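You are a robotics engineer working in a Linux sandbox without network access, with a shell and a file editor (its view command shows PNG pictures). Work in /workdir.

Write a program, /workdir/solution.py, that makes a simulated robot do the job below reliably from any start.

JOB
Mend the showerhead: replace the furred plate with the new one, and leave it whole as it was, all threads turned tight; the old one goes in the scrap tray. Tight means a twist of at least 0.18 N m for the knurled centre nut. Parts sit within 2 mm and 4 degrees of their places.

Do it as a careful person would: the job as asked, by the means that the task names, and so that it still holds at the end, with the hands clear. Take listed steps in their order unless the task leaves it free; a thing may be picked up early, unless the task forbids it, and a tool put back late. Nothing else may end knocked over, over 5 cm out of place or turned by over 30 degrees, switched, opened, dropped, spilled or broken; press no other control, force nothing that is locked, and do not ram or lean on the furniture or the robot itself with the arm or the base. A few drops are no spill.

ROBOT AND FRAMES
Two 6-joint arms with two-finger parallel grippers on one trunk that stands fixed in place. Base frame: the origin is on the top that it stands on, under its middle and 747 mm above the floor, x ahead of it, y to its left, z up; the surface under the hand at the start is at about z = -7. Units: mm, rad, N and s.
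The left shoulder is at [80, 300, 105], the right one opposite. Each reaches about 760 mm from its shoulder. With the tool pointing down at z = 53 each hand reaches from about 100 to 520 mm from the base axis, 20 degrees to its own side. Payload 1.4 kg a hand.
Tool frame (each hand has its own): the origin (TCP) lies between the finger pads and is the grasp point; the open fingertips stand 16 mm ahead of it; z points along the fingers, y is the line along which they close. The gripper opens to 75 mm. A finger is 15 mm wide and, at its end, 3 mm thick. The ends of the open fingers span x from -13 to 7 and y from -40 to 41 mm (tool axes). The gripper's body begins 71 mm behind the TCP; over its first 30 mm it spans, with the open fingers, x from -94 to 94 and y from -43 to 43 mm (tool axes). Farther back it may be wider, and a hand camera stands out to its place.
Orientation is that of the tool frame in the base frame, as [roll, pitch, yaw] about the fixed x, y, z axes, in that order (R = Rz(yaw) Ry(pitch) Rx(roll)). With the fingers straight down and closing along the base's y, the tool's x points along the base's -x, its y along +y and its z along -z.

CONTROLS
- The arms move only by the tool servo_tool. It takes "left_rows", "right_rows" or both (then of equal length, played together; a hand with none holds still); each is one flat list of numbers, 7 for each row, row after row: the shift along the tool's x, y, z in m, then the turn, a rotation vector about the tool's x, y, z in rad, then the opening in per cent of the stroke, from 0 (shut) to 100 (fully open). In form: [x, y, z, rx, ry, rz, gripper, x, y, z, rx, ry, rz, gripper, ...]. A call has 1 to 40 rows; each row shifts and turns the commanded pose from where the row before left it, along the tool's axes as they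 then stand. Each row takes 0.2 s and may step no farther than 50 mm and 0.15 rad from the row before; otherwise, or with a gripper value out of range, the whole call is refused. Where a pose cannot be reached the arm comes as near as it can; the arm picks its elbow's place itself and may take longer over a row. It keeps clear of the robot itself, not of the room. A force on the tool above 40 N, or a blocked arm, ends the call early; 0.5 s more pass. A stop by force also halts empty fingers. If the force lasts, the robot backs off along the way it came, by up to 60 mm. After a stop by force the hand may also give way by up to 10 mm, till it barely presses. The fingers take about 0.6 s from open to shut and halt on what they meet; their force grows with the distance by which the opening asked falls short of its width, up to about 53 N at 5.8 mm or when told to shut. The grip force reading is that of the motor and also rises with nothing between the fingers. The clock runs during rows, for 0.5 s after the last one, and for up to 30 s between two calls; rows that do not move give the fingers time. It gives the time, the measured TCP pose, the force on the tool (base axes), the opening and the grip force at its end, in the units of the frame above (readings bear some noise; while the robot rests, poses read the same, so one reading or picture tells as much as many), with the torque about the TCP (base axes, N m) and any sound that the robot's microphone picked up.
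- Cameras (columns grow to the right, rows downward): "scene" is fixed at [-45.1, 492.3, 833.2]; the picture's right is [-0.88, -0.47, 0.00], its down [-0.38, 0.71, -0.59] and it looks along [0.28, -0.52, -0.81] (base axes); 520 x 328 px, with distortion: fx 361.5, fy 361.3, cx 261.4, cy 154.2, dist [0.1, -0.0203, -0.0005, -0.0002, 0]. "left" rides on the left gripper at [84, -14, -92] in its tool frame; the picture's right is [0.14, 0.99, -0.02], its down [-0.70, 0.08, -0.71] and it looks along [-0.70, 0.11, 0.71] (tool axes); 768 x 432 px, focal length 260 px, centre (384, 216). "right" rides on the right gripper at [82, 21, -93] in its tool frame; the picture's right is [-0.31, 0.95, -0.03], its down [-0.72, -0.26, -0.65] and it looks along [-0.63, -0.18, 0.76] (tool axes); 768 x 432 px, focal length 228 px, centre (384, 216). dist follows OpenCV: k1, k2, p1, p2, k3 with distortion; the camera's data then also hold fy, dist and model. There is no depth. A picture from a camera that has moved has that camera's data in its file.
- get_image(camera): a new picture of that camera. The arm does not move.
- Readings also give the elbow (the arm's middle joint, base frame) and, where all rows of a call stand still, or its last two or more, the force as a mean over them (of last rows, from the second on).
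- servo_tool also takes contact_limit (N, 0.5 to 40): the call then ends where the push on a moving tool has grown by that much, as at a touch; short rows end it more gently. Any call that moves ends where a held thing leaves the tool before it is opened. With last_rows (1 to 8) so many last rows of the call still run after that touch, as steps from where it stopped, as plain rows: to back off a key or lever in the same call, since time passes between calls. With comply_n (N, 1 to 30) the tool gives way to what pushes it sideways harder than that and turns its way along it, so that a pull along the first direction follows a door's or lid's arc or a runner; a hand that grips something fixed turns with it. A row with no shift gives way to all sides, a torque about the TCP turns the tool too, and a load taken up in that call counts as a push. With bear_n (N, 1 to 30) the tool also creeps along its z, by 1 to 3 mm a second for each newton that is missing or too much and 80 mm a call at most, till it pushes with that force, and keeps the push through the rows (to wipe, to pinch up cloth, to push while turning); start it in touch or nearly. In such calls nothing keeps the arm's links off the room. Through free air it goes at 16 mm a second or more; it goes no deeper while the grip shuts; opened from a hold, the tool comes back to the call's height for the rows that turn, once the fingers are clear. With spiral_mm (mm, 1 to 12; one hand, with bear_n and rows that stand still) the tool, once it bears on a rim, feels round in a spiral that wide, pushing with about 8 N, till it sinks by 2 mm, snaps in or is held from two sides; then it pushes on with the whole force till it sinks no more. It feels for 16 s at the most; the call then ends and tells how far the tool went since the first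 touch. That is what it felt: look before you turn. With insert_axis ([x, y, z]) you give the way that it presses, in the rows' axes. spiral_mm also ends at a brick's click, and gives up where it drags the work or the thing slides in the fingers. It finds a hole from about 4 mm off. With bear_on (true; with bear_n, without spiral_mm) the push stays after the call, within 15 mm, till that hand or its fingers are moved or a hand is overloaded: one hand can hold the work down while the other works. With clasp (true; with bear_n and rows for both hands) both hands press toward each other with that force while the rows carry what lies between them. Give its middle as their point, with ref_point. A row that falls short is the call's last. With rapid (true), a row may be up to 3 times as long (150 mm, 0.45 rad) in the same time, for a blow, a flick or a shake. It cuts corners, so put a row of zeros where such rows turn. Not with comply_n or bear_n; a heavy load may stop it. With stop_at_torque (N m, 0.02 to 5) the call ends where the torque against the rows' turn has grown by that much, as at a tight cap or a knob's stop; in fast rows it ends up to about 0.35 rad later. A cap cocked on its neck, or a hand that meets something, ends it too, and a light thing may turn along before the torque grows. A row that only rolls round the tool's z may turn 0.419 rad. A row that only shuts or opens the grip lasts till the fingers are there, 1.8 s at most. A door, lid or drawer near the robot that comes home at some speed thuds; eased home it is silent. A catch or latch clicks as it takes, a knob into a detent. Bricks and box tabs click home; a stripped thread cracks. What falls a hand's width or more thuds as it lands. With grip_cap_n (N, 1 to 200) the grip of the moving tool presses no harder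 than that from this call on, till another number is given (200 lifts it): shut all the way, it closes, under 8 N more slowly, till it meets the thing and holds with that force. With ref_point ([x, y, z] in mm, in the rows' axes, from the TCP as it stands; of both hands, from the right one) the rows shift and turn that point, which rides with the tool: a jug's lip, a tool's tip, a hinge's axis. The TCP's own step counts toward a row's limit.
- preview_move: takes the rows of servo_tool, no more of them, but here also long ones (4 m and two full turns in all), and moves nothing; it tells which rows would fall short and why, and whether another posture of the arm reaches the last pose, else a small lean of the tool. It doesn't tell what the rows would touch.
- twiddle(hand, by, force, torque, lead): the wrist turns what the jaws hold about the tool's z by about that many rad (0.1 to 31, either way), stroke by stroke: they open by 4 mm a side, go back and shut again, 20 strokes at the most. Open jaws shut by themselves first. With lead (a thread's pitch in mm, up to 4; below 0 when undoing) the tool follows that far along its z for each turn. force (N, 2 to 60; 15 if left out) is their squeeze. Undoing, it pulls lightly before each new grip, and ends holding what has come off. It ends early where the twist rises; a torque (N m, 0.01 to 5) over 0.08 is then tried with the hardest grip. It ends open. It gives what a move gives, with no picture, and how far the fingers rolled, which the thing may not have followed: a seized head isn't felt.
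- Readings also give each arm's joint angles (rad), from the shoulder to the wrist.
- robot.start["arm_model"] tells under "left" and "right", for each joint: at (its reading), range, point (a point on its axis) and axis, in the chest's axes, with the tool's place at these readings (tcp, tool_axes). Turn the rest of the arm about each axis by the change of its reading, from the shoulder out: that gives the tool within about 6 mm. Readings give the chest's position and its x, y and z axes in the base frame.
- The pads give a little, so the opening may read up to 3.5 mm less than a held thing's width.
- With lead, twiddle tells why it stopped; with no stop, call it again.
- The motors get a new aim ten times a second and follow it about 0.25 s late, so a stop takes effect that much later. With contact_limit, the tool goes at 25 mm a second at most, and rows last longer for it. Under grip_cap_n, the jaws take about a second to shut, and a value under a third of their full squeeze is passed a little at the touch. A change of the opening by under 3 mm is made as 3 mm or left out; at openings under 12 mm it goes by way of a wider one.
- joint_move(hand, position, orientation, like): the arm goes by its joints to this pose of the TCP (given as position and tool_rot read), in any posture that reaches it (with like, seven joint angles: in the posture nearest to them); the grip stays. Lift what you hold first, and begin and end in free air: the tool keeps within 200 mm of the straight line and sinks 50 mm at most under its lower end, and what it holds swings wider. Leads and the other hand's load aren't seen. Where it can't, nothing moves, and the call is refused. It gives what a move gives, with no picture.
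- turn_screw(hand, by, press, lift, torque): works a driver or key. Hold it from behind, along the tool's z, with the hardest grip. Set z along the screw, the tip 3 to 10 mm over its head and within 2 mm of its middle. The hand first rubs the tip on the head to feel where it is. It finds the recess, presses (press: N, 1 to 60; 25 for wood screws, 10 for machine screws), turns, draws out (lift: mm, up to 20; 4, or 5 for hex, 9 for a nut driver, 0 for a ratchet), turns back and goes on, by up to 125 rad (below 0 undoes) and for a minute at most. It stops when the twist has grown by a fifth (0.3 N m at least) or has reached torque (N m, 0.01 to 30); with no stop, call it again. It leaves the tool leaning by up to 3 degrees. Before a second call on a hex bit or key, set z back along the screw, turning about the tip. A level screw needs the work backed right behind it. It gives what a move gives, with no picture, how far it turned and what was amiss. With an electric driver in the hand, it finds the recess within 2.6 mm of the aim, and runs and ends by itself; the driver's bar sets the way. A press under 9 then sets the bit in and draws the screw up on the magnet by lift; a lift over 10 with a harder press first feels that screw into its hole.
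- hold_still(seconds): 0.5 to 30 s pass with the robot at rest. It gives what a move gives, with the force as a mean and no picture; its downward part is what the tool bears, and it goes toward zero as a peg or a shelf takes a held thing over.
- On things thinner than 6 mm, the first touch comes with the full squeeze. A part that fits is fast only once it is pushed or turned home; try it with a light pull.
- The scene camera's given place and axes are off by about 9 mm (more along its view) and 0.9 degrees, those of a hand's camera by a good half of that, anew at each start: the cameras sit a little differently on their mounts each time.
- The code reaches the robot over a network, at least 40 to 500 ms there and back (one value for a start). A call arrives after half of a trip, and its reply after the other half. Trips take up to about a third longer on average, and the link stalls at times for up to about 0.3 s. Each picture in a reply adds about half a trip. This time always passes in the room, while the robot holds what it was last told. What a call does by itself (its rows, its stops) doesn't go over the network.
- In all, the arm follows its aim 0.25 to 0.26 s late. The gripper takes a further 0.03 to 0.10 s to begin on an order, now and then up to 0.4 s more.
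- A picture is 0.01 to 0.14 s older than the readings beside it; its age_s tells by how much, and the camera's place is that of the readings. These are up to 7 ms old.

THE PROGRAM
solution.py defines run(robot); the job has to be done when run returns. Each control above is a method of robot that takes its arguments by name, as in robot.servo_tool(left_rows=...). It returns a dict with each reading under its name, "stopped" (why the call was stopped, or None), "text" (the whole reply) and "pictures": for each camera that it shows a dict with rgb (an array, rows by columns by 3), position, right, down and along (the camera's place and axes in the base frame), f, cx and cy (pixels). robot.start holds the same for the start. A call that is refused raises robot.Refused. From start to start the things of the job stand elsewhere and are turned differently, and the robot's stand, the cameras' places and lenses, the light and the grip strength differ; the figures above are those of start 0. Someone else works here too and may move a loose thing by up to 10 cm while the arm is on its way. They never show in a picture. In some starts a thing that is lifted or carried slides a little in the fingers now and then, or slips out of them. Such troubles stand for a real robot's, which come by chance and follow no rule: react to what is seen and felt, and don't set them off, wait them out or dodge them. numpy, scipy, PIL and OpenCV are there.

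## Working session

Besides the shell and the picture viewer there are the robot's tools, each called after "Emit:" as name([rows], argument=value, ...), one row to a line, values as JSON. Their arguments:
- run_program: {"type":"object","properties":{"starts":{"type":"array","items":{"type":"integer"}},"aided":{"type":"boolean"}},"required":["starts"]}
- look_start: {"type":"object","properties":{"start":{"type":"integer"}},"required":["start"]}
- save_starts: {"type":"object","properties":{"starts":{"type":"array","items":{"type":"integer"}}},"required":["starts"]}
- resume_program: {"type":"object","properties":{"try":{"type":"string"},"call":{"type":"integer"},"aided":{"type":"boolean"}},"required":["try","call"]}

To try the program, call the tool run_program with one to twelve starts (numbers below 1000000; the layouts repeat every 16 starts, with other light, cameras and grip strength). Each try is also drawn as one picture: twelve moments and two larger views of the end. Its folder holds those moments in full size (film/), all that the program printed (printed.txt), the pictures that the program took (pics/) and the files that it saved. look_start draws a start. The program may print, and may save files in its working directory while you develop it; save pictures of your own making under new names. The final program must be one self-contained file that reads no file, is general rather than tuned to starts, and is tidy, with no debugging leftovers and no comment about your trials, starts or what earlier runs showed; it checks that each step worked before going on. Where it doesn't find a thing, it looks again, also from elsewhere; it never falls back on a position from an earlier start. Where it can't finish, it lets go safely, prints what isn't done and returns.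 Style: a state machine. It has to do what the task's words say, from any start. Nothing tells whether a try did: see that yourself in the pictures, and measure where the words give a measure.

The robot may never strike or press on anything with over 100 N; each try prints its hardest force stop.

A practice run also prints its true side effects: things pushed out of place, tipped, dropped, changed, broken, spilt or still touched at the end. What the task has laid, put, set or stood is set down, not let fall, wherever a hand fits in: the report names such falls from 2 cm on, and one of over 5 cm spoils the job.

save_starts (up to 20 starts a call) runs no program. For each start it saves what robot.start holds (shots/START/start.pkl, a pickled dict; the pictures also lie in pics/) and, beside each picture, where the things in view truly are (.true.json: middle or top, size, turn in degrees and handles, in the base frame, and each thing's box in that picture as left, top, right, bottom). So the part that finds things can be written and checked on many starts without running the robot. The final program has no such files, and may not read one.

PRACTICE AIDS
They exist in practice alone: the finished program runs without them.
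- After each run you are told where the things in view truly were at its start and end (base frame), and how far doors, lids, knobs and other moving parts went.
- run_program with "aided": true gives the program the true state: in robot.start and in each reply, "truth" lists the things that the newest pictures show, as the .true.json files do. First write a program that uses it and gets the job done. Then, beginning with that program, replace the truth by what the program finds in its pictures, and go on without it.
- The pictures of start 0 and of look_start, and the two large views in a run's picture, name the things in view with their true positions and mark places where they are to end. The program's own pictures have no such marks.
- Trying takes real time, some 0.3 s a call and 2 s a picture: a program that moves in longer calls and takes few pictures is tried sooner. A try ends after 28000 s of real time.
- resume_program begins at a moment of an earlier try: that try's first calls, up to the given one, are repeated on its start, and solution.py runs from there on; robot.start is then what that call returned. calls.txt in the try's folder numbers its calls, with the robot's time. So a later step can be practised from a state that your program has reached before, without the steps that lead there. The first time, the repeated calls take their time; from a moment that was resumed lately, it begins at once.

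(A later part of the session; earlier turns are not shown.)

```bash
cd /workdir && cat dev/parts/10_head.py dev/parts/20_view.py dev/parts/22_plate.py dev/parts/24_nut.py dev/parts/26_tray.py
```

```text
"""Replace the furred plate of a showerhead with the new one.

The arms' readings are some millimetres and degrees off, so every grasp and
every fit is aimed with the hand's own camera from close by.  A pose found
that way is "apparent": it is valid for that arm in about that posture.
Lengths are in mm, angles in rad, forces in N and torques in N m.
"""
from collections import Counter
from contextlib import suppress
from dataclasses import dataclass
from enum import Enum
from functools import partial

import cv2
import numpy as np
from scipy import fft
from scipy.optimize import least_squares
from scipy.spatial.transform import Rotation

UP = np.array([0.0, 0.0, 1.0])
NUT, OLD, NEW = "nut", "furred plate", "new plate"

# The parts at scale 1; heights count from a plate's nozzle face.
PLATE_RADIUS = 45.0
PLATE_THICKNESS = 6.0
NOZZLE_RINGS = ((21.0, 12), (30.0, 24), (39.0, 36))   # radius, count
HUB_WIDTH = 27.0
HUB_TOP = 14.0
NUT_WIDTH = 33.6
NUT_HEIGHT = 16.0
NUT_TOP_RADIUS = 14.6
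NUT_FOOT_RADIUS = 15.9
NUT_SEATED = 30.0          # the top of a nut that is run down
STUD_TOP = 23.0
NUT_PERCHED = STUD_TOP + NUT_HEIGHT   # the top of one that rests off centre on the stud
HEAD_HEIGHT = 62.0         # of the face over the table, roughly
PITCH = 1.25
TRAY_RIM = 25.0
TRAY_SIZES = range(130, 176, 6)

# The hand, in its tool frame.
STROKE = 75.0
PAD_GIVE = 1.05
HAND_RADIUS = 120.0        # round the TCP, with a margin
TIP_CORNER = np.array([7.2, 1.2, 16.0])   # of a shut finger, as the camera sees it

# How the work is done.  A "heading" is the hand's yaw against its arm's plane.
TRAVEL_HEIGHT = 140.0
REACH = 440.0              # from an arm's base, at table height
SWING = 1.4                # a stroke on the nut runs between -SWING and SWING
LEAN = 0.7                 # of the hand, to tip a fallen nut over
GRASP_OPENING = 56.0
LIGHT_GRIP, FIRM_GRIP = 22.0, 45.0
CONTACT_FORCE = 7.0        # more than the joints' friction shows in a vertical move
NUDGES = np.array([(x, y, 0.0) for x, y in (   # shifts of the aim, from try to try
    (0, 0), (0, 0), (0, 0), (0, 1), (0, -1), (1, 0), (-1, 0), (1, 1), (-1, -1), (1, -1), (-1, 1))])
TIGHT_TORQUE = 0.4         # well over the 0.18 asked for, as friction blurs the reading


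class Trouble(Exception):
    """A step did not work out."""


class Loss(Trouble):
    """A part has gone from the given place."""

    def __init__(self, name, place, how):
        super().__init__(f"the {name} {how}")
        self.name, self.place = name, place


FAULTS = (Trouble, ValueError, cv2.error)   # the latter two from a fit that degenerates


def turn(rotvec):
    return Rotation.from_rotvec(rotvec).as_matrix()


def rotvec_of(matrix):
    return Rotation.from_matrix(matrix).as_rotvec()


def norm(vector):
    return float(np.linalg.norm(vector))


def apart(a, b):
    """Distance as seen from above."""
    return np.linalg.norm(a[..., :2] - b[..., :2], axis=-1)


def angle_between(a, b):
    return float(np.arctan2(norm(np.cross(a, b)), a @ b))


def swing(a, b):
    """The shortest rotation that takes unit vector a to unit vector b."""
    axis = np.cross(a, b)
    return turn(axis / max(norm(axis), 1e-9) * angle_between(a, b))


def best_of(fits):
    return max(filter(None, fits), key=lambda fit: fit.quality, default=None)


def blur(image, sigma):
    return cv2.GaussianBlur(image.astype(np.float32), (0, 0), sigma)


# --------------------------------------------------------------------- vision

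class View:
    """A hand camera's picture, as log colours, with the pose it was taken from."""

    def __init__(self, picture, tcp, tool, width, mount_shift):
        self.log = np.log(picture["rgb"].astype(np.float32) + 8.0)
        self.tcp, self.tool, self.width = tcp, tool, width
        self.origin = np.asarray(picture["position"]) + tool @ mount_shift
        axes = np.column_stack([picture[k] for k in ("right", "down", "along")])
        self.axes = Rotation.from_matrix(axes).as_matrix()
        self.focal = picture["f"]
        self.middle = np.array([picture["cx"], picture["cy"]]) - 0.5
        fingers = np.array([[[10, side * (width / 2 + y), z] for y in (6, 9, 12) for side in (-1, 1)]
                            for z in (-30, -35, -40, -45)])
        self.grey = np.median(self.sample(tcp + fingers @ tool.T), axis=(0, 1))

    def project(self, points):
        local = (points - self.origin) @ self.axes
        return local[..., :2] / np.maximum(local[..., 2:], 1.0) * self.focal + self.middle

    def sample(self, points):
        """Log colours at a 2-D array of points in space."""
        pixels = np.clip(self.project(points), -9, 9999).astype(np.float32)
        return cv2.remap(self.log, pixels, None, cv2.INTER_LINEAR,
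                         borderMode=cv2.BORDER_REPLICATE)

    def shows(self, points):
        pixels = self.project(points)
        return ((pixels > 1) & (pixels < np.array(self.log.shape[1::-1]) - 2)).all(-1)

    def on_mat(self, points):
        """Where the green mat shows.  The grey fingers give the white balance."""
        green = np.array([-0.65, 1.0, -0.35])
        mat = max(np.percentile((self.log[::4, ::4] - self.grey) @ green, 80), 0.08)
        return (blur((self.sample(points) - self.grey) @ green, 1.0) > 0.45 * mat) & self.shows(points)


def plane_grid(centre, half, step, axes=np.eye(3)):
    """Points of a square on the plane spanned by the first two axes."""
    ticks = np.arange(-round(half / step), round(half / step) + 1) * step
    return centre + ticks[:, None, None] * axes[:, 0] + ticks[None, :, None] * axes[:, 1]


def wedge_tip(contrast, mask):
    """Row and column of the top of a wedge, to a fraction of a pixel."""
    rows, cols = np.nonzero(mask)
    top = rows.min()
    level = 0.5 * np.median(contrast[top + 8:top + 24][mask[top + 8:top + 24]])
    near = cv2.dilate(mask.astype(np.uint8), np.ones((7, 7))) > 0
    solid = near & (contrast > level)
    top = np.argmax(solid.sum(1) >= 4)
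    return np.array([top - 0.5, np.nonzero(solid[top:top + 4])[1].mean()])


def find_mount_shift(opened, shut):
    """How far the camera sits from its given place, in the tool frame.

    The two views differ only in the opening.  Returns None unless all three
    fingertips (two open, one shut) stand out and agree with each other.
    """
    step, half = 0.25, 70.0
    camera = (opened.origin - opened.tcp) @ opened.tool
    corner = TIP_CORNER * [1, 0, 1]
    ray = (corner - camera) * [1, 0, 1]
    axes = np.column_stack([np.cross(ray, [0, 1, 0]) / norm(ray), [0, 1, 0]])
    grid = plane_grid(corner, half, step, axes)[180:400]
    light = [blur(v.sample(v.tcp + grid @ v.tool.T), 1.5).max(-1) for v in (opened, shut)]
    change = light[1] - light[0]
    change -= np.median(change)
    tips = []
    for contrast, wanted in ((change, 2), (-change, 1)):
        mask = cv2.morphologyEx((contrast > 0.15).astype(np.uint8), cv2.MORPH_OPEN, np.ones((5, 5)))
        count, labels, stats, _ = cv2.connectedComponentsWithStats(mask)
        wedges = [k for k in 1 + np.argsort(-stats[1:, 4])[:wanted]
                  if stats[k, 1] > 0 and stats[k, 3] > 30 and stats[k, 4] > 600]
        if len(wedges) < wanted:
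            return None
        tips += [grid[0, 0] + axes @ wedge_tip(contrast, labels == k) * step for k in wedges]
    one, other, both = tips
    ratio = (opened.width + 2 * TIP_CORNER[1]) / norm(one - other)
    level = abs((one - other) @ axes[:, 0]) < 2.5
    if not (level and 0.7 < ratio < 1.35 and norm((one + other) / 2 - both) < 1.0):
        return None
    return corner - ((one + other + 2 * both) / 4 - camera) * ratio - camera


@dataclass
class Seen:
    """A round part: the middle and normal of a plate's nozzle face or the nut's top."""
    name: str
    centre: np.ndarray
    normal: np.ndarray
    quality: float = 1.0

    @property
    def upright(self):
        return self.normal[2] > 0.5

    @property
    def on_side(self):
        return abs(self.normal[2]) <= 0.5


NOZZLES = np.array([[radius * np.cos(a), radius * np.sin(a), 0.0]
                    for radius, count in NOZZLE_RINGS
                    for a in np.arange(count) * 2 * np.pi / count])


def nozzle_response(colours, step):
    """Nozzles are bluer than the face around them, on the old plate and the new."""
    blue = colours[..., 2] - colours[..., 0]
    size = int(4.5 / step) * 2 + 1
    disc = cv2.getStructuringElement(cv2.MORPH_ELLIPSE, (size, size))
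    dots = cv2.morphologyEx(blur(blue, 0.7 / step), cv2.MORPH_TOPHAT, disc)
    return blur(dots, 1.2 / step) - blur(dots, 2.4 / step)


def ring_candidates(view, centre, axes, half, scales):
    """Places on a plane that show rings of dots: (score, centre, scale, phase)."""
    grid = plane_grid(centre, half + 50, 1.0, axes)
    dots = nozzle_response(view.sample(grid), 1.0) * view.shows(grid)
    dots /= np.sqrt(blur(dots ** 2, 4.0)) + 0.003
    size = fft.next_fast_len(len(grid))
    spectrum = fft.fft2(dots, (size, size))
    ticks = np.fft.fftfreq(size, 1 / size).astype(np.float32)
    radii = np.hypot(ticks[:, None], ticks[None, :])
    angles = np.arctan2(ticks[None, :], ticks[:, None])
    found = []
    for scale in scales:
        waves = []
        for radius, count in NOZZLE_RINGS[1:]:
            near = abs(radii - radius * scale) < 3
            ring = np.exp(-0.5 * (radii[near] - radius * scale) ** 2)
            kernel = np.zeros((size, size), np.complex64)
            kernel[near] = ring / ring.sum() * np.exp(1j * count * angles[near])
            waves.append(fft.ifft2(spectrum * fft.fft2(kernel))[50:len(grid) - 50, 50:len(grid) - 50])
        score = np.sqrt(abs(waves[0]) * abs(waves[1]))
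        for i, j in np.argwhere((score > 0.2) & (score == cv2.dilate(score, np.ones((15, 15))))):
            phases = (np.angle(waves[1][i, j]) + 2 * np.pi * np.arange(3)) / 36
            phase = max(phases, key=lambda a: np.cos(24 * a - np.angle(waves[0][i, j])))
            found.append((score[i, j], grid[i + 50, j + 50], scale, phase))
    return sorted(found, key=lambda candidate: -candidate[0])


def fit_plate(view, centre, axes, scale):
    """Refine a plate's pose on its nozzles.  None if too few of them agree."""
    step, half = 0.4, 50.0
    ticks = np.arange(-6, 7)
    cells = np.round((NOZZLES[:, :2] + half) / step).astype(int)
    for tolerance in (1.0, 0.5, 0.25, 0.2):
        grid = plane_grid(centre, half, step, axes * scale)
        dots = nozzle_response(view.sample(grid), step)
        model, spots = [], []
        for nozzle, (i, j) in zip(NOZZLES, cells):
            window = dots[i - 6:i + 7, j - 6:j + 7]
            a, b = np.unravel_index(window.argmax(), window.shape)
            if 0 < a < 12 and 0 < b < 12 and window[a, b] > 0.005 and view.shows(grid[i, j]):
                weight = np.maximum(window - 0.6 * window[a, b], 0)
                shift = np.array([weight.sum(1) @ ticks, weight.sum(0) @ ticks]) / weight.sum()
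                model.append(nozzle * scale)
                spots.append(grid[i, j] + axes[:, :2] @ shift * step * scale)
        if len(model) < 28:
            return None
        model, rays = np.array(model), np.array(spots) - view.origin

        def misses(x):
            frame = turn(x[3:] / 50) @ axes
            eye, along = (view.origin - centre - x[:3]) @ frame, rays @ frame
            return (eye - along * eye[2] / along[:, 2:] - model)[:, :2].ravel()

        fit = least_squares(misses, np.zeros(6), loss="cauchy", f_scale=tolerance, max_nfev=30)
        centre, axes = centre + fit.x[:3], turn(fit.x[3:] / 50) @ axes
    good = np.hypot(*fit.fun.reshape(-1, 2).T) < 0.55
    if good.sum() < 32:
        return None
    on = view.sample((centre + model[good] @ axes.T)[None])[0]
    beside = model[good] * (1 - 4.5 * scale / np.linalg.norm(model[good], axis=1))[:, None]
    red, green, blue = np.median(on - view.sample((centre + beside @ axes.T)[None])[0], axis=0)
    if red < -0.03 and green - red > 0.07 and green > 0.5 * red:
        name = NEW
    elif red > 0 and blue > 0.06:
        name = OLD
    else:
        return None
    seen = Seen(name, centre, axes[:, 2], good.sum() / len(NOZZLES))
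    seen.dbg = (red, green, blue, np.median(np.hypot(*fit.fun.reshape(-1, 2).T)[good]))  #DBG
    return seen


def find_plates(view, centre, half, scale, spread=0.11, normal=UP):
    """Plates whose faces lie about in the given plane, within half of centre."""
    axes = swing(UP, normal)
    steps = round(spread / 0.035)
    scales = scale * np.exp(0.035 * np.arange(-steps, steps + 1))
    plates, failures = [], 0
    for _, spot, size, phase in ring_candidates(view, centre, axes, half, scales):
        spot = view.origin + (spot - view.origin) * scale / size
        if any(angle_between(spot - view.origin, p.centre - view.origin) < 0.08 for p in plates):
            continue
        plate = fit_plate(view, spot, axes @ turn(UP * phase), scale)
        if plate:
            plate.score = _  #DBG
            plates.append(plate)
        else:
            failures += 1
            if failures == 10:
                break
    return plates


def circle_scores(colours, radii):
    """For each radius, how well the edges around each pixel follow that circle."""
    light = blur(np.exp(0.5 * colours), 1.0)
    slopes = [cv2.Sobel(light, cv2.CV_32F, *order, scale=1 / 8) for order in ((0, 1), (1, 0))]
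    edges = (slopes[0] + 1j * slopes[1]) ** 2
    power = abs(edges).sum(-1)
    edges = edges.sum(-1) / (0.5 * power + blur(power, 2.5) + 0.002)
    ticks = np.arange(-int(max(radii)) - 3, int(max(radii)) + 4)
    offsets = ticks[:, None] + 1j * ticks[None, :]
    scores = []
    for radius in radii:
        ring = np.exp(-0.5 * ((abs(offsets) - radius) / 0.7) ** 2)
        kernel = ring / ring.sum() * np.exp(2j * np.angle(offsets))
        scores.append(sum(cv2.filter2D(part(edges).astype(np.float32), -1, part(kernel))
                          for part in (np.real, np.imag)))
    return np.array(scores)


def fit_nut(view, centre, scale, normal=UP, half=6.0):
    """The nut's top, a circle of known size, within half of centre."""
    step, sizes = 0.4, np.arange(0.88, 1.13, 0.01)
    grid = plane_grid(centre, half + 20, step, swing(UP, normal))
    scores = circle_scores(view.sample(grid), NUT_TOP_RADIUS * scale * sizes / step)
    scores, grid = scores[:, 50:-50, 50:-50], grid[50:-50, 50:-50]
    weight = np.maximum(scores - 0.9 * scores.max(), 0)
    if scores.max() < 0.3:
        return None
    weight /= weight.sum()
    spot, size = np.tensordot(weight.sum(0), grid), weight.sum((1, 2)) @ sizes
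    return Seen(NUT, view.origin + (spot - view.origin) / size, normal, scores.max())


def fit_flat_nut(view, centre, scale, half=10.0):
    """A nut that lies on its foot, or on its top so that the bore shows."""
    nut = fit_nut(view, centre, scale, half=half)
    if not nut or nut.quality < 0.58:
        return None
    grid = plane_grid(nut.centre, 12, 0.4)
    edges = np.hypot(*np.gradient(blur(view.sample(grid).mean(-1), 1.5)))
    radii = apart(grid, nut.centre)
    if edges[radii < 4.5].mean() > edges[(radii > 6.5) & (radii < 11)].mean() + 0.055:
        nut.centre = view.origin + (nut.centre - view.origin) * NUT_FOOT_RADIUS / NUT_TOP_RADIUS
        nut.normal = -UP
    return nut


def fit_nut_on_side(view, centre):
    """A nut on its side shows only its knurls, as stripes along its axis, level with centre."""
    grid = plane_grid(centre, 36, 0.5)
    slopes = np.gradient(blur(view.sample(grid)[..., 0], 1.0))
    edges = (slopes[0] + 1j * slopes[1]) ** 2
    edges /= abs(edges) + 0.003
    density = blur(abs(edges), 10.0)
    peak = np.unravel_index((density - 2e-4 * apart(grid, centre) ** 2).argmax(), density.shape)
    weight = np.maximum(density - 0.7 * density[peak], 1e-9) * (apart(grid, grid[peak]) < 14)
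    weight /= weight.sum()
    stripes = -np.sum(weight * edges)
    if density[peak] < 0.5 or abs(stripes) < 0.15:
        return None
    return Seen(NUT, np.tensordot(weight, grid), turn(UP * np.angle(stripes) / 2)[:, 0], density[peak])


def find_nut(view, was_free, floor, half, scale):
    """The nut, whichever way it lies, as a spot that covers mat that was free."""
    step, top = 2.0, floor + UP * NUT_HEIGHT * scale
    grid = plane_grid(top, half, step)
    covered = cv2.erode(np.float32(was_free(grid) & view.shows(grid)), np.ones((5, 5))) * ~view.on_mat(grid)
    radii = apart(plane_grid(np.zeros(3), 36, step), np.zeros(3)) / scale
    disc, ring = radii < 9, (radii > 24) & (radii < 32)
    score = blur(cv2.filter2D(covered, -1, disc / disc.sum() - ring / ring.sum()), 1.0)
    peaks = (score > 0.62) & (score == cv2.dilate(score, np.ones((15, 15))))
    spots = grid[peaks][np.argsort(-score[peaks])[:5]]
    nearer = (view.origin[2] - floor[2] - 0.85 * NUT_WIDTH * scale) / (view.origin[2] - top[2])
    crests = view.origin + (spots - view.origin) * nearer
    glimpse = Seen(NUT, crests[0], np.array([1.0, 0, 0])) if score.max() > 0.85 else None
    return (best_of(fit_flat_nut(view, spot, scale) for spot in spots)
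            or best_of(fit_nut_on_side(view, crest) for crest in crests) or glimpse)


@dataclass
class Tray:
    """The square, red scrap tray; its centre is level with the rim."""
    centre: np.ndarray
    size: float
    yaw: float
    quality: float

    def room_around(self, point):
        """How far inside the rim a point lies."""
        return self.size / 2 - abs((point - self.centre) @ turn(UP * self.yaw))[..., :2].max(-1)


def find_tray(view, centre, half, sizes=TRAY_SIZES):
    """The square that covers the red and spares the mat; part of it may be hidden."""
    step = 3.0 if half < 200 else 6.0
    grid = plane_grid(centre, half + 120, step)
    colours = view.sample(grid) - view.grey
    red = (blur(colours[..., 0] - colours[..., 1], 0.7) > 0.45) & view.shows(grid)
    inside = np.float32(red) - view.on_mat(grid)
    prior = -1e-4 * apart(grid, centre) - (apart(grid, centre) > half)
    trays = []
    for size in sizes:
        for yaw in np.radians(np.arange(0, 90, 5)):
            across = abs(plane_grid(np.zeros(3), 150, step) @ turn(UP * yaw)).max(-1)
            square = np.clip((size / 2 - across) / step + 0.5, 0, 1)
            border = (across < size / 2 + 20) - square
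            score = cv2.filter2D(inside, -1, square) - cv2.filter2D(np.float32(red), -1, border)
            score = score / square.sum() + prior
            cell = np.unravel_index(score.argmax(), score.shape)
            if score[cell] > 0.15:
                trays.append(Tray(grid[cell], size, yaw, score[cell]))
    return max(trays, key=lambda tray: tray.quality * tray.size ** 2, default=None)
```

```bash
cd /workdir && cat dev/parts/30_arm.py
```

```text
# --------------------------------------------------------------------- motion

class Chain:
    """The kinematics of an arm's six moving joints."""
    ELBOW, WRIST = 2, 3   # the joints that bound the reach of a hand that points down

    def __init__(self, model, chest):
        self.moving = [k for k, (low, high) in enumerate(model["range"]) if high > low]
        self.at, self.range, self.points, self.axes = (
            np.array(model[key])[self.moving] for key in ("at", "range", "point", "axis"))
        self.points += chest
        self.tcp = np.array(model["tcp"]) + chest
        self.tool = Rotation.from_matrix(np.transpose(model["tool_axes"])).as_matrix()

    def forward(self, angles):
        """The TCP, the tool's axes and the Jacobian."""
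        frame, shift, axes, points = np.eye(3), np.zeros(3), [], []
        joints = turn(self.axes * (angles - self.at)[:, None])
        for joint, axis, point in zip(joints, self.axes, self.points):
            axes.append(frame @ axis)
            points.append(frame @ point + shift)
            frame, shift = frame @ joint, shift + frame @ (point - joint @ point)
        tcp = frame @ self.tcp + shift
        return tcp, frame @ self.tool, np.hstack([np.cross(axes, tcp - points), axes]).T

    def overreach(self, tcp, tool, angles):
        """By how much the pose overstrains wrist or elbow, solved from the given angles."""
        weights = np.repeat([1.0, 200.0], 3)
        for _ in range(20):
            at, frame, jacobian = self.forward(angles)
            miss = weights * np.r_[tcp - at, rotvec_of(tool @ frame.T)]
            if norm(miss) < 0.1:
                return max(angles[self.WRIST] + 0.03 - self.range[self.WRIST, 1],
                           0.3 * (0.6 - angles[self.ELBOW]))
            jacobian *= weights[:, None]
            change = np.linalg.solve(jacobian.T @ jacobian + np.eye(6), jacobian.T @ miss)
            angles = angles + change * min(1.0, 0.4 / abs(change).max())
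        return np.inf


class Link:
    """The robot with its newest readings."""

    def __init__(self, robot):
        self.robot, self.readings = robot, robot.start

    def call(self, control, **arguments):
        try:
            reply = getattr(self.robot, control)(**arguments)
        except self.robot.Refused as refusal:
            raise Trouble(f"{control} was refused: {refusal}") from refusal
        if "left_position" in reply:
            self.readings = reply
        return reply


def rows_through(poses, step, angle_step):
    """Servo rows (mm and rad, in the tool's axes) that lead from pose to pose."""
    rows = []
    for (start, frame), (end, last) in zip(poses, poses[1:]):
        rotation = rotvec_of(frame.T @ last)
        count = int(max(norm(end - start) / step, norm(rotation) / angle_step)) + 1
        for k in range(count):
            rows.append(np.r_[(end - start) @ frame @ turn(rotation * k / count), rotation] / count)
    return rows


class Arm:
    """One arm.  Its tool's axes are "levelled": freed of the tilt in the readings."""

    def __init__(self, link, name):
        self.link, self.name = link, name
        start = link.robot.start
        self.chain = Chain(start["arm_model"][name], np.array(start["chest position"]))
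        self.base = self.chain.points[0] * [1, 1, 0]
        self.side = np.sign(self.base[1])
        self.mount_shift = np.zeros(3)
        self.tilt_fix = np.zeros(3)   # a rotation vector in the axes of the arm's plane
        self.opening = STROKE         # as ordered
        self.grip_width = 0.0         # where the fingers halted when they last shut
        self.load = None              # the held part as a Seen in the tool frame

    # Readings and geometry

    def read(self, key):
        return np.array(self.link.readings[f"{self.name}_{key}"], float)

    @property
    def tcp(self):
        return self.read("position")

    @property
    def tool(self):
        return self.levelling(self.tcp) @ Rotation.from_euler("xyz", self.read("tool_rot")).as_matrix()

    @property
    def width(self):
        return float(self.read("gripper_width"))

    @property
    def twist(self):
        """The torque against a tightening turn."""
        return float(-self.read("torque") @ self.tool[:, 2])

    def azimuth(self, point):
        return np.arctan2(point[1] - self.base[1], point[0] - self.base[0])

    def polar(self, radius, azimuth, height):
        return self.base + [radius * np.cos(azimuth), radius * np.sin(azimuth), height]

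    def levelling(self, point):
        return turn(turn(UP * self.azimuth(point)) @ self.tilt_fix)

    def level_on(self, plate):
        """Take a plate that lies flat, as just seen, for the true horizontal."""
        self.tilt_fix += rotvec_of(swing(plate.normal, UP)) @ turn(UP * self.azimuth(self.tcp))

    def pointing_down(self, point, heading, normal=UP):
        return swing(UP, normal) @ turn(UP * (self.azimuth(point) + heading)) @ np.diag([-1.0, 1, -1])

    def heading(self, tcp, tool):
        ahead = -(swing(-tool[:, 2], UP) @ tool[:, 0]) @ turn(UP * self.azimuth(tcp))
        return np.arctan2(ahead[1], ahead[0])

    def leaned(self, tcp, tool):
        """The tool, leaned outward as far as the arm's reach demands."""
        chain, azimuth = self.chain, self.azimuth(tcp)
        guess = chain.at.copy()
        guess[0] += (azimuth - self.azimuth(chain.tcp)) * chain.axes[0, 2]
        guess[-1] += self.heading(tcp, tool) * chain.axes[-1, 2]
        for _ in range(10):
            excess = max(chain.overreach(tcp, frame, guess)
                         for frame in (tool, self.levelling(tcp).T @ tool))
            if excess < 0.005:
                break
            tool = turn(turn(UP * azimuth) @ [0, -0.6 * min(excess, 0.15), 0]) @ tool
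        return tool

    def rows_to(self, poses, step=40.0, angle_step=0.145):
        poses = [(self.tcp, self.tool)] + [(tcp, self.leaned(tcp, tool)) for tcp, tool in poses]
        return rows_through([(tcp, self.levelling(tcp).T @ tool) for tcp, tool in poses], step, angle_step)

    def packed(self, rows):
        opening = 100 * self.opening / STROKE
        return {f"{self.name}_rows": [float(x) for row in rows
                                      for x in (*row[:3] / 1000, *row[3:], opening)]}

    def heading_along(self, point, line):
        """The heading that sets the tool's x along a line, within the wrist's range."""
        return (np.arctan2(line[1], line[0]) - self.azimuth(point) + 1.25) % np.pi - 1.25

    def clear_heading(self, tcp):
        """A heading in which the hand comes straight down on tcp, clear of the robot."""
        headings = self.side * np.array([0, -0.6, 0.6, -1.2, 1.2, -1.7, 1.7])
        for margin, height in ((25, 40), (12, 20), (4, 5)):
            for heading in headings:
                tool = self.pointing_down(tcp, heading)
                if angle_between(self.leaned(tcp + UP * height, tool)[:, 2], -UP) > 0.02:
                    continue
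                around = margin * np.array([[1, 0, -0.3], [0, 1, -0.3], [-1, 0, -0.3], [0, -1, -0.3]])
                poses = [(tcp + shift, tool) for shift in (UP * 100, *around)]
                reply = self.link.call("preview_move", **self.packed(self.rows_to(poses, 2000, 4)))
                if "every row is in reach" in reply["text"]:
                    return heading
        return None

    # Plain moves

    def drive(self, rows, **options):
        """Run rows.  True if they ended at the touch or torque that the options ask for."""
        for first in range(0, len(rows), 40):
            reply = self.link.call("servo_tool", **self.packed(rows[first:first + 40]), **options)
            if self.load and self.width < self.grip_width - 4:
                name = self.load.name
                self.open()
                raise Loss(name, self.tcp, "slipped out of the fingers")
            if reply["stopped"]:
                if options.keys() & {"stop_at_torque", "spiral_mm"}:
                    return True
                raise Trouble(f"the {self.name} arm was {reply['stopped']}")
        return False

    def settle(self, tcp, tool, tolerance=0.8, tries=6):
        """Close in on a pose in free air; each try takes up more of the joints' friction."""
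        for _ in range(tries):
            self.drive(self.rows_to([(tcp, tool)], step=20))
            if self.read("contact_force")[2] > CONTACT_FORCE:
                self.drive(self.rows_to([(self.tcp + UP * 9, tool)]))
                break
            if apart(self.tcp, tcp) < tolerance and abs(self.tcp[2] - tcp[2]) < 1.5 * tolerance:
                break

    def travel(self, tcp, tool, height=lambda point: TRAVEL_HEIGHT):
        """Go across at the height that each point of the way needs, then straight to the pose."""
        start, level = self.tcp, min(self.tcp[2], tcp[2])
        first, last = self.heading(start, self.tool), self.heading(tcp, tool)
        nearest = min(apart(start, self.base), apart(tcp, self.base), 200)
        step = 15 if self.load else 35
        way = []
        for share in np.linspace(0, 1, int(max(apart(start, tcp) / step, abs(last - first) / 0.1)) + 2):
            point = start + share * (tcp - start)
            point = self.polar(max(apart(point, self.base), nearest), self.azimuth(point), 0)
            point[2] = max(height(point), level)
            normal = -(1 - share) * self.tool[:, 2] - share * tool[:, 2]
            way.append((point, self.pointing_down(point, first + share * (last - first), normal)))
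        poses = [way[0]]
        for (here, frame), (there, next_frame) in zip(way, way[1:]):
            if there[2] > here[2]:
                poses.append((np.r_[here[:2], there[2]], frame))
            elif there[2] < here[2]:
                poses.append((np.r_[there[:2], here[2]], next_frame))
            poses.append((there, next_frame))
        self.drive(self.rows_to([*poses, (tcp, tool)], 1.2 * step))

    def hover(self, point, heading=0.0, height=TRAVEL_HEIGHT):
        point = np.r_[point[:2], height]
        self.travel(point, self.pointing_down(point, heading))

    def park(self):
        self.hover(self.polar(200, 0.7 * self.side, 0), height=160)

    def touch(self, tcp, steer=True):
        """Go up or down toward tcp in steps till something holds the hand back.  False if nothing does."""
        tool, way = self.tool, np.sign(tcp[2] - self.tcp[2])
        for _ in range(60):
            before = self.tcp
            if (tcp[2] - before[2]) * way < 1:
                return False
            sideways = np.clip(0.6 * (tcp - before)[:2], -1, 1) * steer
            self.drive(self.rows_to([(before + np.r_[sideways, 4 * way], tool if steer else self.tool)]))
            resistance = -self.read("contact_force")[2] * way
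            if resistance > CONTACT_FORCE and abs(self.tcp[2] - before[2]) < 2:
                break
        self.drive(self.rows_to([(self.tcp - UP * way * 0.8 * resistance, self.tool)]))
        return True

    def open(self, width=GRASP_OPENING):
        self.opening, self.load = width, None
        self.drive([np.zeros(6)])

    def let_go(self):
        """Open just enough, lest a fingertip drag the part along, and rise clear of it."""
        self.open(self.width + 10)
        self.settle(self.tcp + UP * 45, self.tool, tries=1)

    def shut(self, force=LIGHT_GRIP):
        self.opening = 0.0
        self.drive([np.zeros(6)] * 2, grip_cap_n=force)
        self.grip_width = self.width

    def look(self):
        picture = dict(self.link.call("get_image", camera=self.name)["pictures"][self.name])
        fix = self.levelling(self.tcp)
        picture.update({key: fix @ picture[key] for key in ("right", "down", "along")},
                       position=self.tcp + fix @ (picture["position"] - self.tcp))
        note("view", arm=self.name, tilt=self.tilt_fix.copy(), shift=self.mount_shift)  #DBG
        return View(picture, self.tcp, self.tool, self.width, self.mount_shift)

    def calibrate(self):
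        """Find the camera's place against the fingertips; two backgrounds have to agree."""
        shifts = []
        for radius, azimuth, heading in ((190, 0.6, 0), (190, 0.3, 0), (190, 0, 0), (190, -0.4, 0),
                                         (220, -0.8, -0.8), (250, -0.2, 1.4), (250, 0.3, 1.4),
                                         (250, 0.7, -1.2), (190, 0.9, -0.4)):
            self.hover(self.polar(radius, azimuth * self.side, 0), heading * self.side, 130)
            self.open(STROKE)
            opened = self.look()
            self.shut()
            shift = find_mount_shift(opened, self.look())
            note("mount", arm=self.name, shift=shift)  #DBG
            if shift is not None:
                shifts.append(shift)
                agreeing = [other for other in shifts if norm(other - shift) < 1.0]
                if len(agreeing) > 1:
                    self.mount_shift = self.mount_shift + np.mean(agreeing, axis=0)
                    return
        raise Trouble(f"the {self.name} camera does not show its fingertips")
```

```bash
cd /workdir && cat dev/parts/40_bench.py
```

```text
# ---------------------------------------------------------- finding and placing

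class Bench:
    """What is known of the things on the table, and how to find, take and lay them."""
    # Where a hand looks around from: radius, outward azimuth, height, outward heading.
    OUTLOOKS = ((200, 0.6, 170, 0), (200, -0.2, 180, 0), (200, -0.9, 180, 0), (330, -0.7, 170, -1.2),
                (300, 0.3, 170, -1.4), (330, -0.3, 170, 1.2))
    FAR_OUTLOOKS = ((310, 0.25, 160, 0), (320, -0.25, 160, 0), (370, -0.65, 150, 0), (370, -1.0, 150, 0))

    def __init__(self, arms):
        self.arms = arms
        self.scale = 1.0       # of the showerhead's parts
        self.nut_bloom = 1.0   # how much larger the camera renders the nut's top
        self.table = 0.0
        self.parts = {}        # how each part was last seen
        self.lost = {}         # where each missing part went missing
        self.head = None       # the middle of the plate's face in the showerhead
        self.tray = None
        self.first_views = []  # from the fitter's outlooks, with the nut still on its stud
        self.first_place = None  # of the new plate
        self.cells = plane_grid(np.array([250.0, 0, 0]), 700, 5.0)[80:210]
        self.bare = np.zeros(self.cells.shape[:2], bool)

    @property
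    def fitter(self):
        """The arm that works at the showerhead."""
        return self.arms[0]

    @property
    def holder(self):
        """The arm that holds a part, or None."""
        return next((arm for arm in self.arms if arm.load), None)

    def nearest_arm(self, point):
        return min(self.arms, key=lambda arm: apart(point, arm.base))

    def make_way_for(self, arm):
        for other in self.arms:
            if other is not arm and other.azimuth(other.tcp) * other.side < 0.4:
                other.park()

    def stature(self, name):
        """How high the face by which a part is known lies over its foot."""
        return self.scale * (NUT_HEIGHT if name == NUT else PLATE_THICKNESS)

    def grasp_height(self, name, on_side=False):
        """How high the TCP is held over that face."""
        if name != NUT:
            return TIP_CORNER[2] + 3.0
        return TIP_CORNER[2] + (-0.6 * NUT_WIDTH * self.scale if on_side else 2.0 - self.stature(NUT))

    # Looking

    def look_around(self, arm, far=False):
        """Views that together show the arm's side of the table."""
        self.make_way_for(arm)
        for radius, azimuth, height, heading in self.OUTLOOKS + (self.FAR_OUTLOOKS if far else ()):
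            arm.hover(arm.polar(radius, azimuth * arm.side, 0), heading * arm.side, height)
            if arm.opening:
                arm.shut()
            yield arm.look()

    def look_down_on(self, arm, place):
        """Views of a place from three sides."""
        self.make_way_for(arm)
        place = arm.polar(np.clip(apart(place, arm.base), 200, 400), arm.azimuth(place), 0)
        for heading in (0, SWING, -SWING):
            arm.hover(np.maximum(place, [170, -np.inf, 0]), heading)
            yield arm.look()

    def survey(self, arm, far):
        """Note roughly where the plates and the tray are."""
        for view in self.look_around(arm, far):
            below = np.r_[view.tcp[:2], self.table]
            for name, height in ((NEW, PLATE_THICKNESS), (OLD, HEAD_HEIGHT)):
                for plate in find_plates(view, below + UP * height, 300, self.scale, spread=0.14):
                    if plate.name == name:
                        self.parts[name] = best_of([self.parts.get(name), plate])
            tray = find_tray(view, below + UP * TRAY_RIM, 250)
            note("tray", tray=tray)  #DBG
            if tray and tray.quality > 0.5:
                self.tray = best_of([self.tray, tray])

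    def free_in(self, view, points):
        """Where one of the first views shows the mat free of all but the new plate."""
        return view.on_mat(points) | (apart(points, self.first_place) < PLATE_RADIUS + 25)

    def map_bare_mat(self):
        self.first_views, self.first_place = list(self.look_around(self.fitter)), self.parts[NEW].centre
        cells = self.cells + UP * self.table
        for view in self.first_views:
            self.bare |= self.free_in(view, cells) & (apart(cells, view.origin) < 330)

    def see(self, view, part, half):
        """The part about as it was last seen, or None."""
        if part.name == NUT:
            seen = fit_flat_nut(view, part.centre, self.scale * self.nut_bloom, min(half, 25))
            if part.on_side and not seen:
                seen = fit_nut_on_side(view, part.centre)
        else:
            plates = find_plates(view, part.centre, half, self.scale, normal=part.normal)
            seen = best_of(plate for plate in plates if plate.name == part.name)
        note("see", name=part.name, seen=seen, near=part.centre)  #DBG
        if seen:
            self.parts[part.name] = seen
        return seen

    def plate_sightings(self, place):
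        """Plates that lie flat or lean on something near the place, then flat ones anywhere."""
        arms = sorted(self.arms, key=lambda arm: apart(place, arm.base))
        middle = np.r_[place[:2], (self.table + self.head[2]) / 2]
        tilts = sorted(plane_grid(np.zeros(3), 0.72, 0.24).reshape(-1, 3), key=norm)[:37]
        for view in self.look_down_on(arms[0], place):
            for tilt in tilts:
                yield from find_plates(view, middle, 140, self.scale, 0.18, turn(tilt) @ UP)
        for arm in arms:
            for view in self.look_around(arm, far=True):
                yield from find_plates(view, np.r_[view.tcp[:2], self.table + 10], 260, self.scale)

    def nut_sightings(self, place):
        """The nut anywhere on the mat, then on top of something near the place."""
        size = self.scale * self.nut_bloom
        for view, earlier in zip(self.look_around(self.fitter), self.first_views):
            yield find_nut(view, partial(self.free_in, earlier), np.r_[view.tcp[:2], self.table], 280, size)
        for view in self.look_down_on(self.fitter, place):
            floors = [np.r_[place[:2], level] for level in (self.table + PLATE_THICKNESS, self.head[2])]
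            hubs = [plate.centre + plate.normal * HUB_TOP * self.scale - view.origin
                    for floor in floors for plate in find_plates(view, floor, 200, self.scale)]
            discs = [fit_flat_nut(view, tile + UP * self.stature(NUT), size, 13)
                     for floor in floors for tile in plane_grid(floor, 96, 24).reshape(-1, 3)]
            yield best_of(disc for disc in filter(None, discs)
                          if all(angle_between(disc.centre - view.origin, hub) > 0.04 for hub in hubs))

    def search(self, name):
        """Find a part that has gone missing."""
        for seen in (self.nut_sightings if name == NUT else self.plate_sightings)(self.lost[name]):
            note("search", seen=seen)  #DBG
            if seen and seen.name == name:
                self.parts[name] = seen
                del self.lost[name]
                return
        raise Trouble(f"the {name} is nowhere to be seen")

    def see_load(self, arm, view=None):
        """Measure how the held part sits in the fingers."""
        view = view or arm.look()
        name, centre = arm.load.name, arm.tcp + arm.tool @ arm.load.centre
        normal = arm.tool @ arm.load.normal
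        if name == NUT:
            seen = fit_nut(view, centre, self.scale * self.nut_bloom, normal, half=12)
        else:
            seen = best_of(find_plates(view, centre, 20, self.scale, normal=normal))
        if not seen:
            raise Trouble(f"the {name} does not show in the fingers")
        arm.load = Seen(name, (seen.centre - arm.tcp) @ arm.tool, seen.normal @ arm.tool)
        note("load", load=arm.load, q=seen.quality)  #DBG
        return seen

    def look_at_tray(self, arm):
        """Come down over the tray till it shows where it was expected: the view and heading."""
        self.make_way_for(arm)
        for _ in range(4):
            expected = np.r_[self.tray.centre[:2], self.table + TRAY_RIM]
            heading = arm.clear_heading(expected) or 0.0
            pose = expected + UP * 45, arm.pointing_down(expected, heading)
            if arm.load:
                self.carry(arm, *pose)
            else:
                arm.travel(*pose)
            view = arm.look()
            tray = find_tray(view, expected, 130, [self.tray.size] if arm.load else TRAY_SIZES)
            note("tray", tray=tray)  #DBG
            self.tray = tray or self.search_tray(arm)
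            if tray and apart(tray.centre, expected) < 20:
                return view, heading
        raise Trouble("the tray does not stay in its place")

    def search_tray(self, arm):
        for view in self.look_around(arm):
            tray = find_tray(view, np.r_[view.tcp[:2], self.table + TRAY_RIM], 250, [self.tray.size])
            if tray and tray.quality > 0.5:
                return tray
        raise Trouble("the tray is nowhere to be seen")

    # Taking

    def grip(self, arm, name, force=LIGHT_GRIP):
        arm.shut(force)
        note("grip", name=name, width=arm.width, force=force)  #DBG
        if abs(arm.width + PAD_GIVE - self.scale * (NUT_WIDTH if name == NUT else HUB_WIDTH)) > 3.5:
            arm.open()
            raise Trouble(f"the fingers did not close on the {name}")

    def heading_for(self, arm, part):
        """The heading in which the fingers find room on both sides of a part."""
        if part.on_side:
            return arm.heading_along(part.centre, part.normal)
        if apart(part.centre, self.head) < 15:
            return SWING
        if part.name == NUT and apart(part.centre, self.head) < PLATE_RADIUS:
            return arm.heading_along(part.centre, part.centre - self.head)
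        heading = arm.clear_heading(part.centre + UP * self.grasp_height(part.name))
        if heading is None:
            raise Trouble(f"the {arm.name} hand cannot come down on the {part.name}")
        return heading

    def take(self, name, arm):
        """Come down on a part in stages, looking at each, and grip it.

        The other arm stands in where the given one does not reach.
        Returns how the part lay.
        """
        if name in self.lost:
            self.search(name)
        part = self.parts[name]
        if apart(part.centre, arm.base) > REACH:
            arm = self.nearest_arm(part.centre)
        self.make_way_for(arm)
        heading = self.heading_for(arm, part)

        def pose(above):
            normal = part.normal if part.upright else UP
            return (part.centre + normal * (self.grasp_height(name, part.on_side) + above),
                    arm.pointing_down(part.centre, heading, normal))

        arm.travel(*pose(55))
        arm.open()
        for above, allowed in ((24, 40), (0, 8), (0, 5)):
            expected, part = part, self.see(arm.look(), part, 140)
            if not part:
                raise Loss(name, expected.centre, "is not where it was")
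            if apart(part.centre, expected.centre) > allowed or abs(part.normal @ expected.normal) < 0.96:
                raise Trouble(f"the {name} does not lie as it was last seen")
            if name != NUT and not arm.tilt_fix.any():
                arm.level_on(part)
                part = self.see(arm.look(), Seen(name, part.centre, UP), 30) or part
            arm.settle(*pose(above))
        self.grip(arm, name)
        arm.load = Seen(name, (part.centre - arm.tcp) @ arm.tool, part.normal @ arm.tool if part.upright else -UP)
        if apart(part.centre, self.head) < 15:
            arm.drive(arm.rows_to([pose(STUD_TOP + 22)], step=4))
        return part

    # Laying down

    def bare_spot(self, arm, radius, near, reached_by):
        """A place with at least this radius free, and the heading for it."""
        room = 5.0 * cv2.distanceTransform(np.uint8(self.bare), cv2.DIST_L2, 5)
        for name, part in self.parts.items():
            if name != arm.load.name:
                room = np.minimum(room, apart(self.cells, part.centre) - PLATE_RADIUS)
        fit = (room > radius + 5) & (apart(self.cells, self.head) > 110) & (self.cells[..., 0] > 100)
        for taker in reached_by:
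            distance = apart(self.cells, taker.base)
            fit &= (distance > 200) & (distance < REACH - 25)
        merit = np.minimum(room, max(HAND_RADIUS, radius + 70)) - 0.1 * apart(self.cells, near)
        for _ in range(12):
            if not fit.any():
                break
            spot = self.cells[fit][merit[fit].argmax()] + UP * self.table
            heading = arm.clear_heading(spot + UP * 18)
            note("spot", spot=spot, room=room[fit][merit[fit].argmax()], heading=heading)  #DBG
            if heading is not None:
                return spot, heading
            fit &= apart(self.cells, spot) > 12
        raise Trouble("there is no room on the mat")

    def pose_for_load(self, arm, centre, heading, normal=UP):
        """The hand's pose that brings the held part to this one."""
        tool = arm.pointing_down(centre, heading, normal) @ swing(arm.load.normal, -UP)
        return centre - tool @ arm.load.centre, tool

    def carry(self, arm, tcp, tool):
        """Travel low, where a part has not far to fall, but high over the showerhead."""
        tall = ~self.bare & (apart(self.cells, self.head) < 330) & (self.tray.room_around(self.cells) < -15)
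        tall = self.cells[tall | (apart(self.cells, self.head) < 65)]
        reach = 25 + (35 if arm.load.name == NUT else PLATE_RADIUS * self.scale)
        hang = max(arm.load.centre[2] + self.stature(arm.load.name), TIP_CORNER[2])

        def height(point):
            if apart(point, self.head) < reach:
                return hang + self.head[2] + STUD_TOP * self.scale + 22
            if apart(point, tall).min() < reach:
                return hang + self.head[2] + 25
            return hang + self.table + TRAY_RIM + 15

        arm.travel(tcp, tool, height)

    def lay(self, arm, floor, heading, clearance=20.0):
        """Lower the held part onto floor by touch, let go and rise."""
        name = arm.load.name
        centre = floor + UP * self.stature(name)
        if apart(arm.tcp, floor) > 35:
            self.carry(arm, *self.pose_for_load(arm, centre + UP * clearance, heading))
        with suppress(Trouble):
            self.see_load(arm)
        tcp, tool = self.pose_for_load(arm, centre, heading)
        arm.settle(tcp + UP * clearance, tool, tolerance=2.0)
        touched = arm.touch(tcp - UP * 25)
        note("lay", name=name, touched=touched, err=arm.tcp - tcp)  #DBG
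        if not touched or arm.tcp[2] > tcp[2] + 14:
            self.bare &= apart(self.cells, floor) > 20
            raise Trouble(f"the {name} found no rest where it was to be laid")
        self.parts[name] = Seen(name, arm.tcp + arm.tool @ arm.load.centre, UP)
        arm.let_go()

    def lay_aside(self, arm, taker):
        """Lay the held part on the mat, where the taker can fetch it."""
        radius = self.scale * (NUT_WIDTH / 2 if arm.load.name == NUT else PLATE_RADIUS)
        near = (arm.polar(170, 0, 0) + taker.polar(170, 0, 0)) / 2
        self.lay(arm, *self.bare_spot(arm, radius, near, [arm, taker]))

    def tip_nut(self, arm, on_side):
        """Tip the held nut over by a quarter turn, the same way round each time."""
        spot = self.bare_spot(arm, 80, arm.polar(270, 0, 0), [arm])[0]

        def pose(lean, height):
            tool = arm.pointing_down(spot, SWING) @ turn([0, lean, 0])
            return spot + UP * height - tool[:, 2] * (TIP_CORNER[2] - 3), tool

        def lean_over(start, end):
            arm.drive(arm.rows_to([pose(lean, 35) for lean in np.linspace(start, end, 12)], step=10))

        self.carry(arm, *pose(0, 35))
        if not on_side:
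            arm.touch(pose(0, -20)[0])
            arm.open()
            lean_over(0, -LEAN)
            arm.settle(*pose(-LEAN, 18))
            arm.touch(pose(-LEAN, -20)[0])
            self.grip(arm, NUT, FIRM_GRIP)
        lean_over(0 if on_side else -LEAN, LEAN)
        arm.touch(pose(LEAN, -20)[0])
        arm.open()
        arm.settle(*pose(LEAN, 60), tries=1)
        return spot
```

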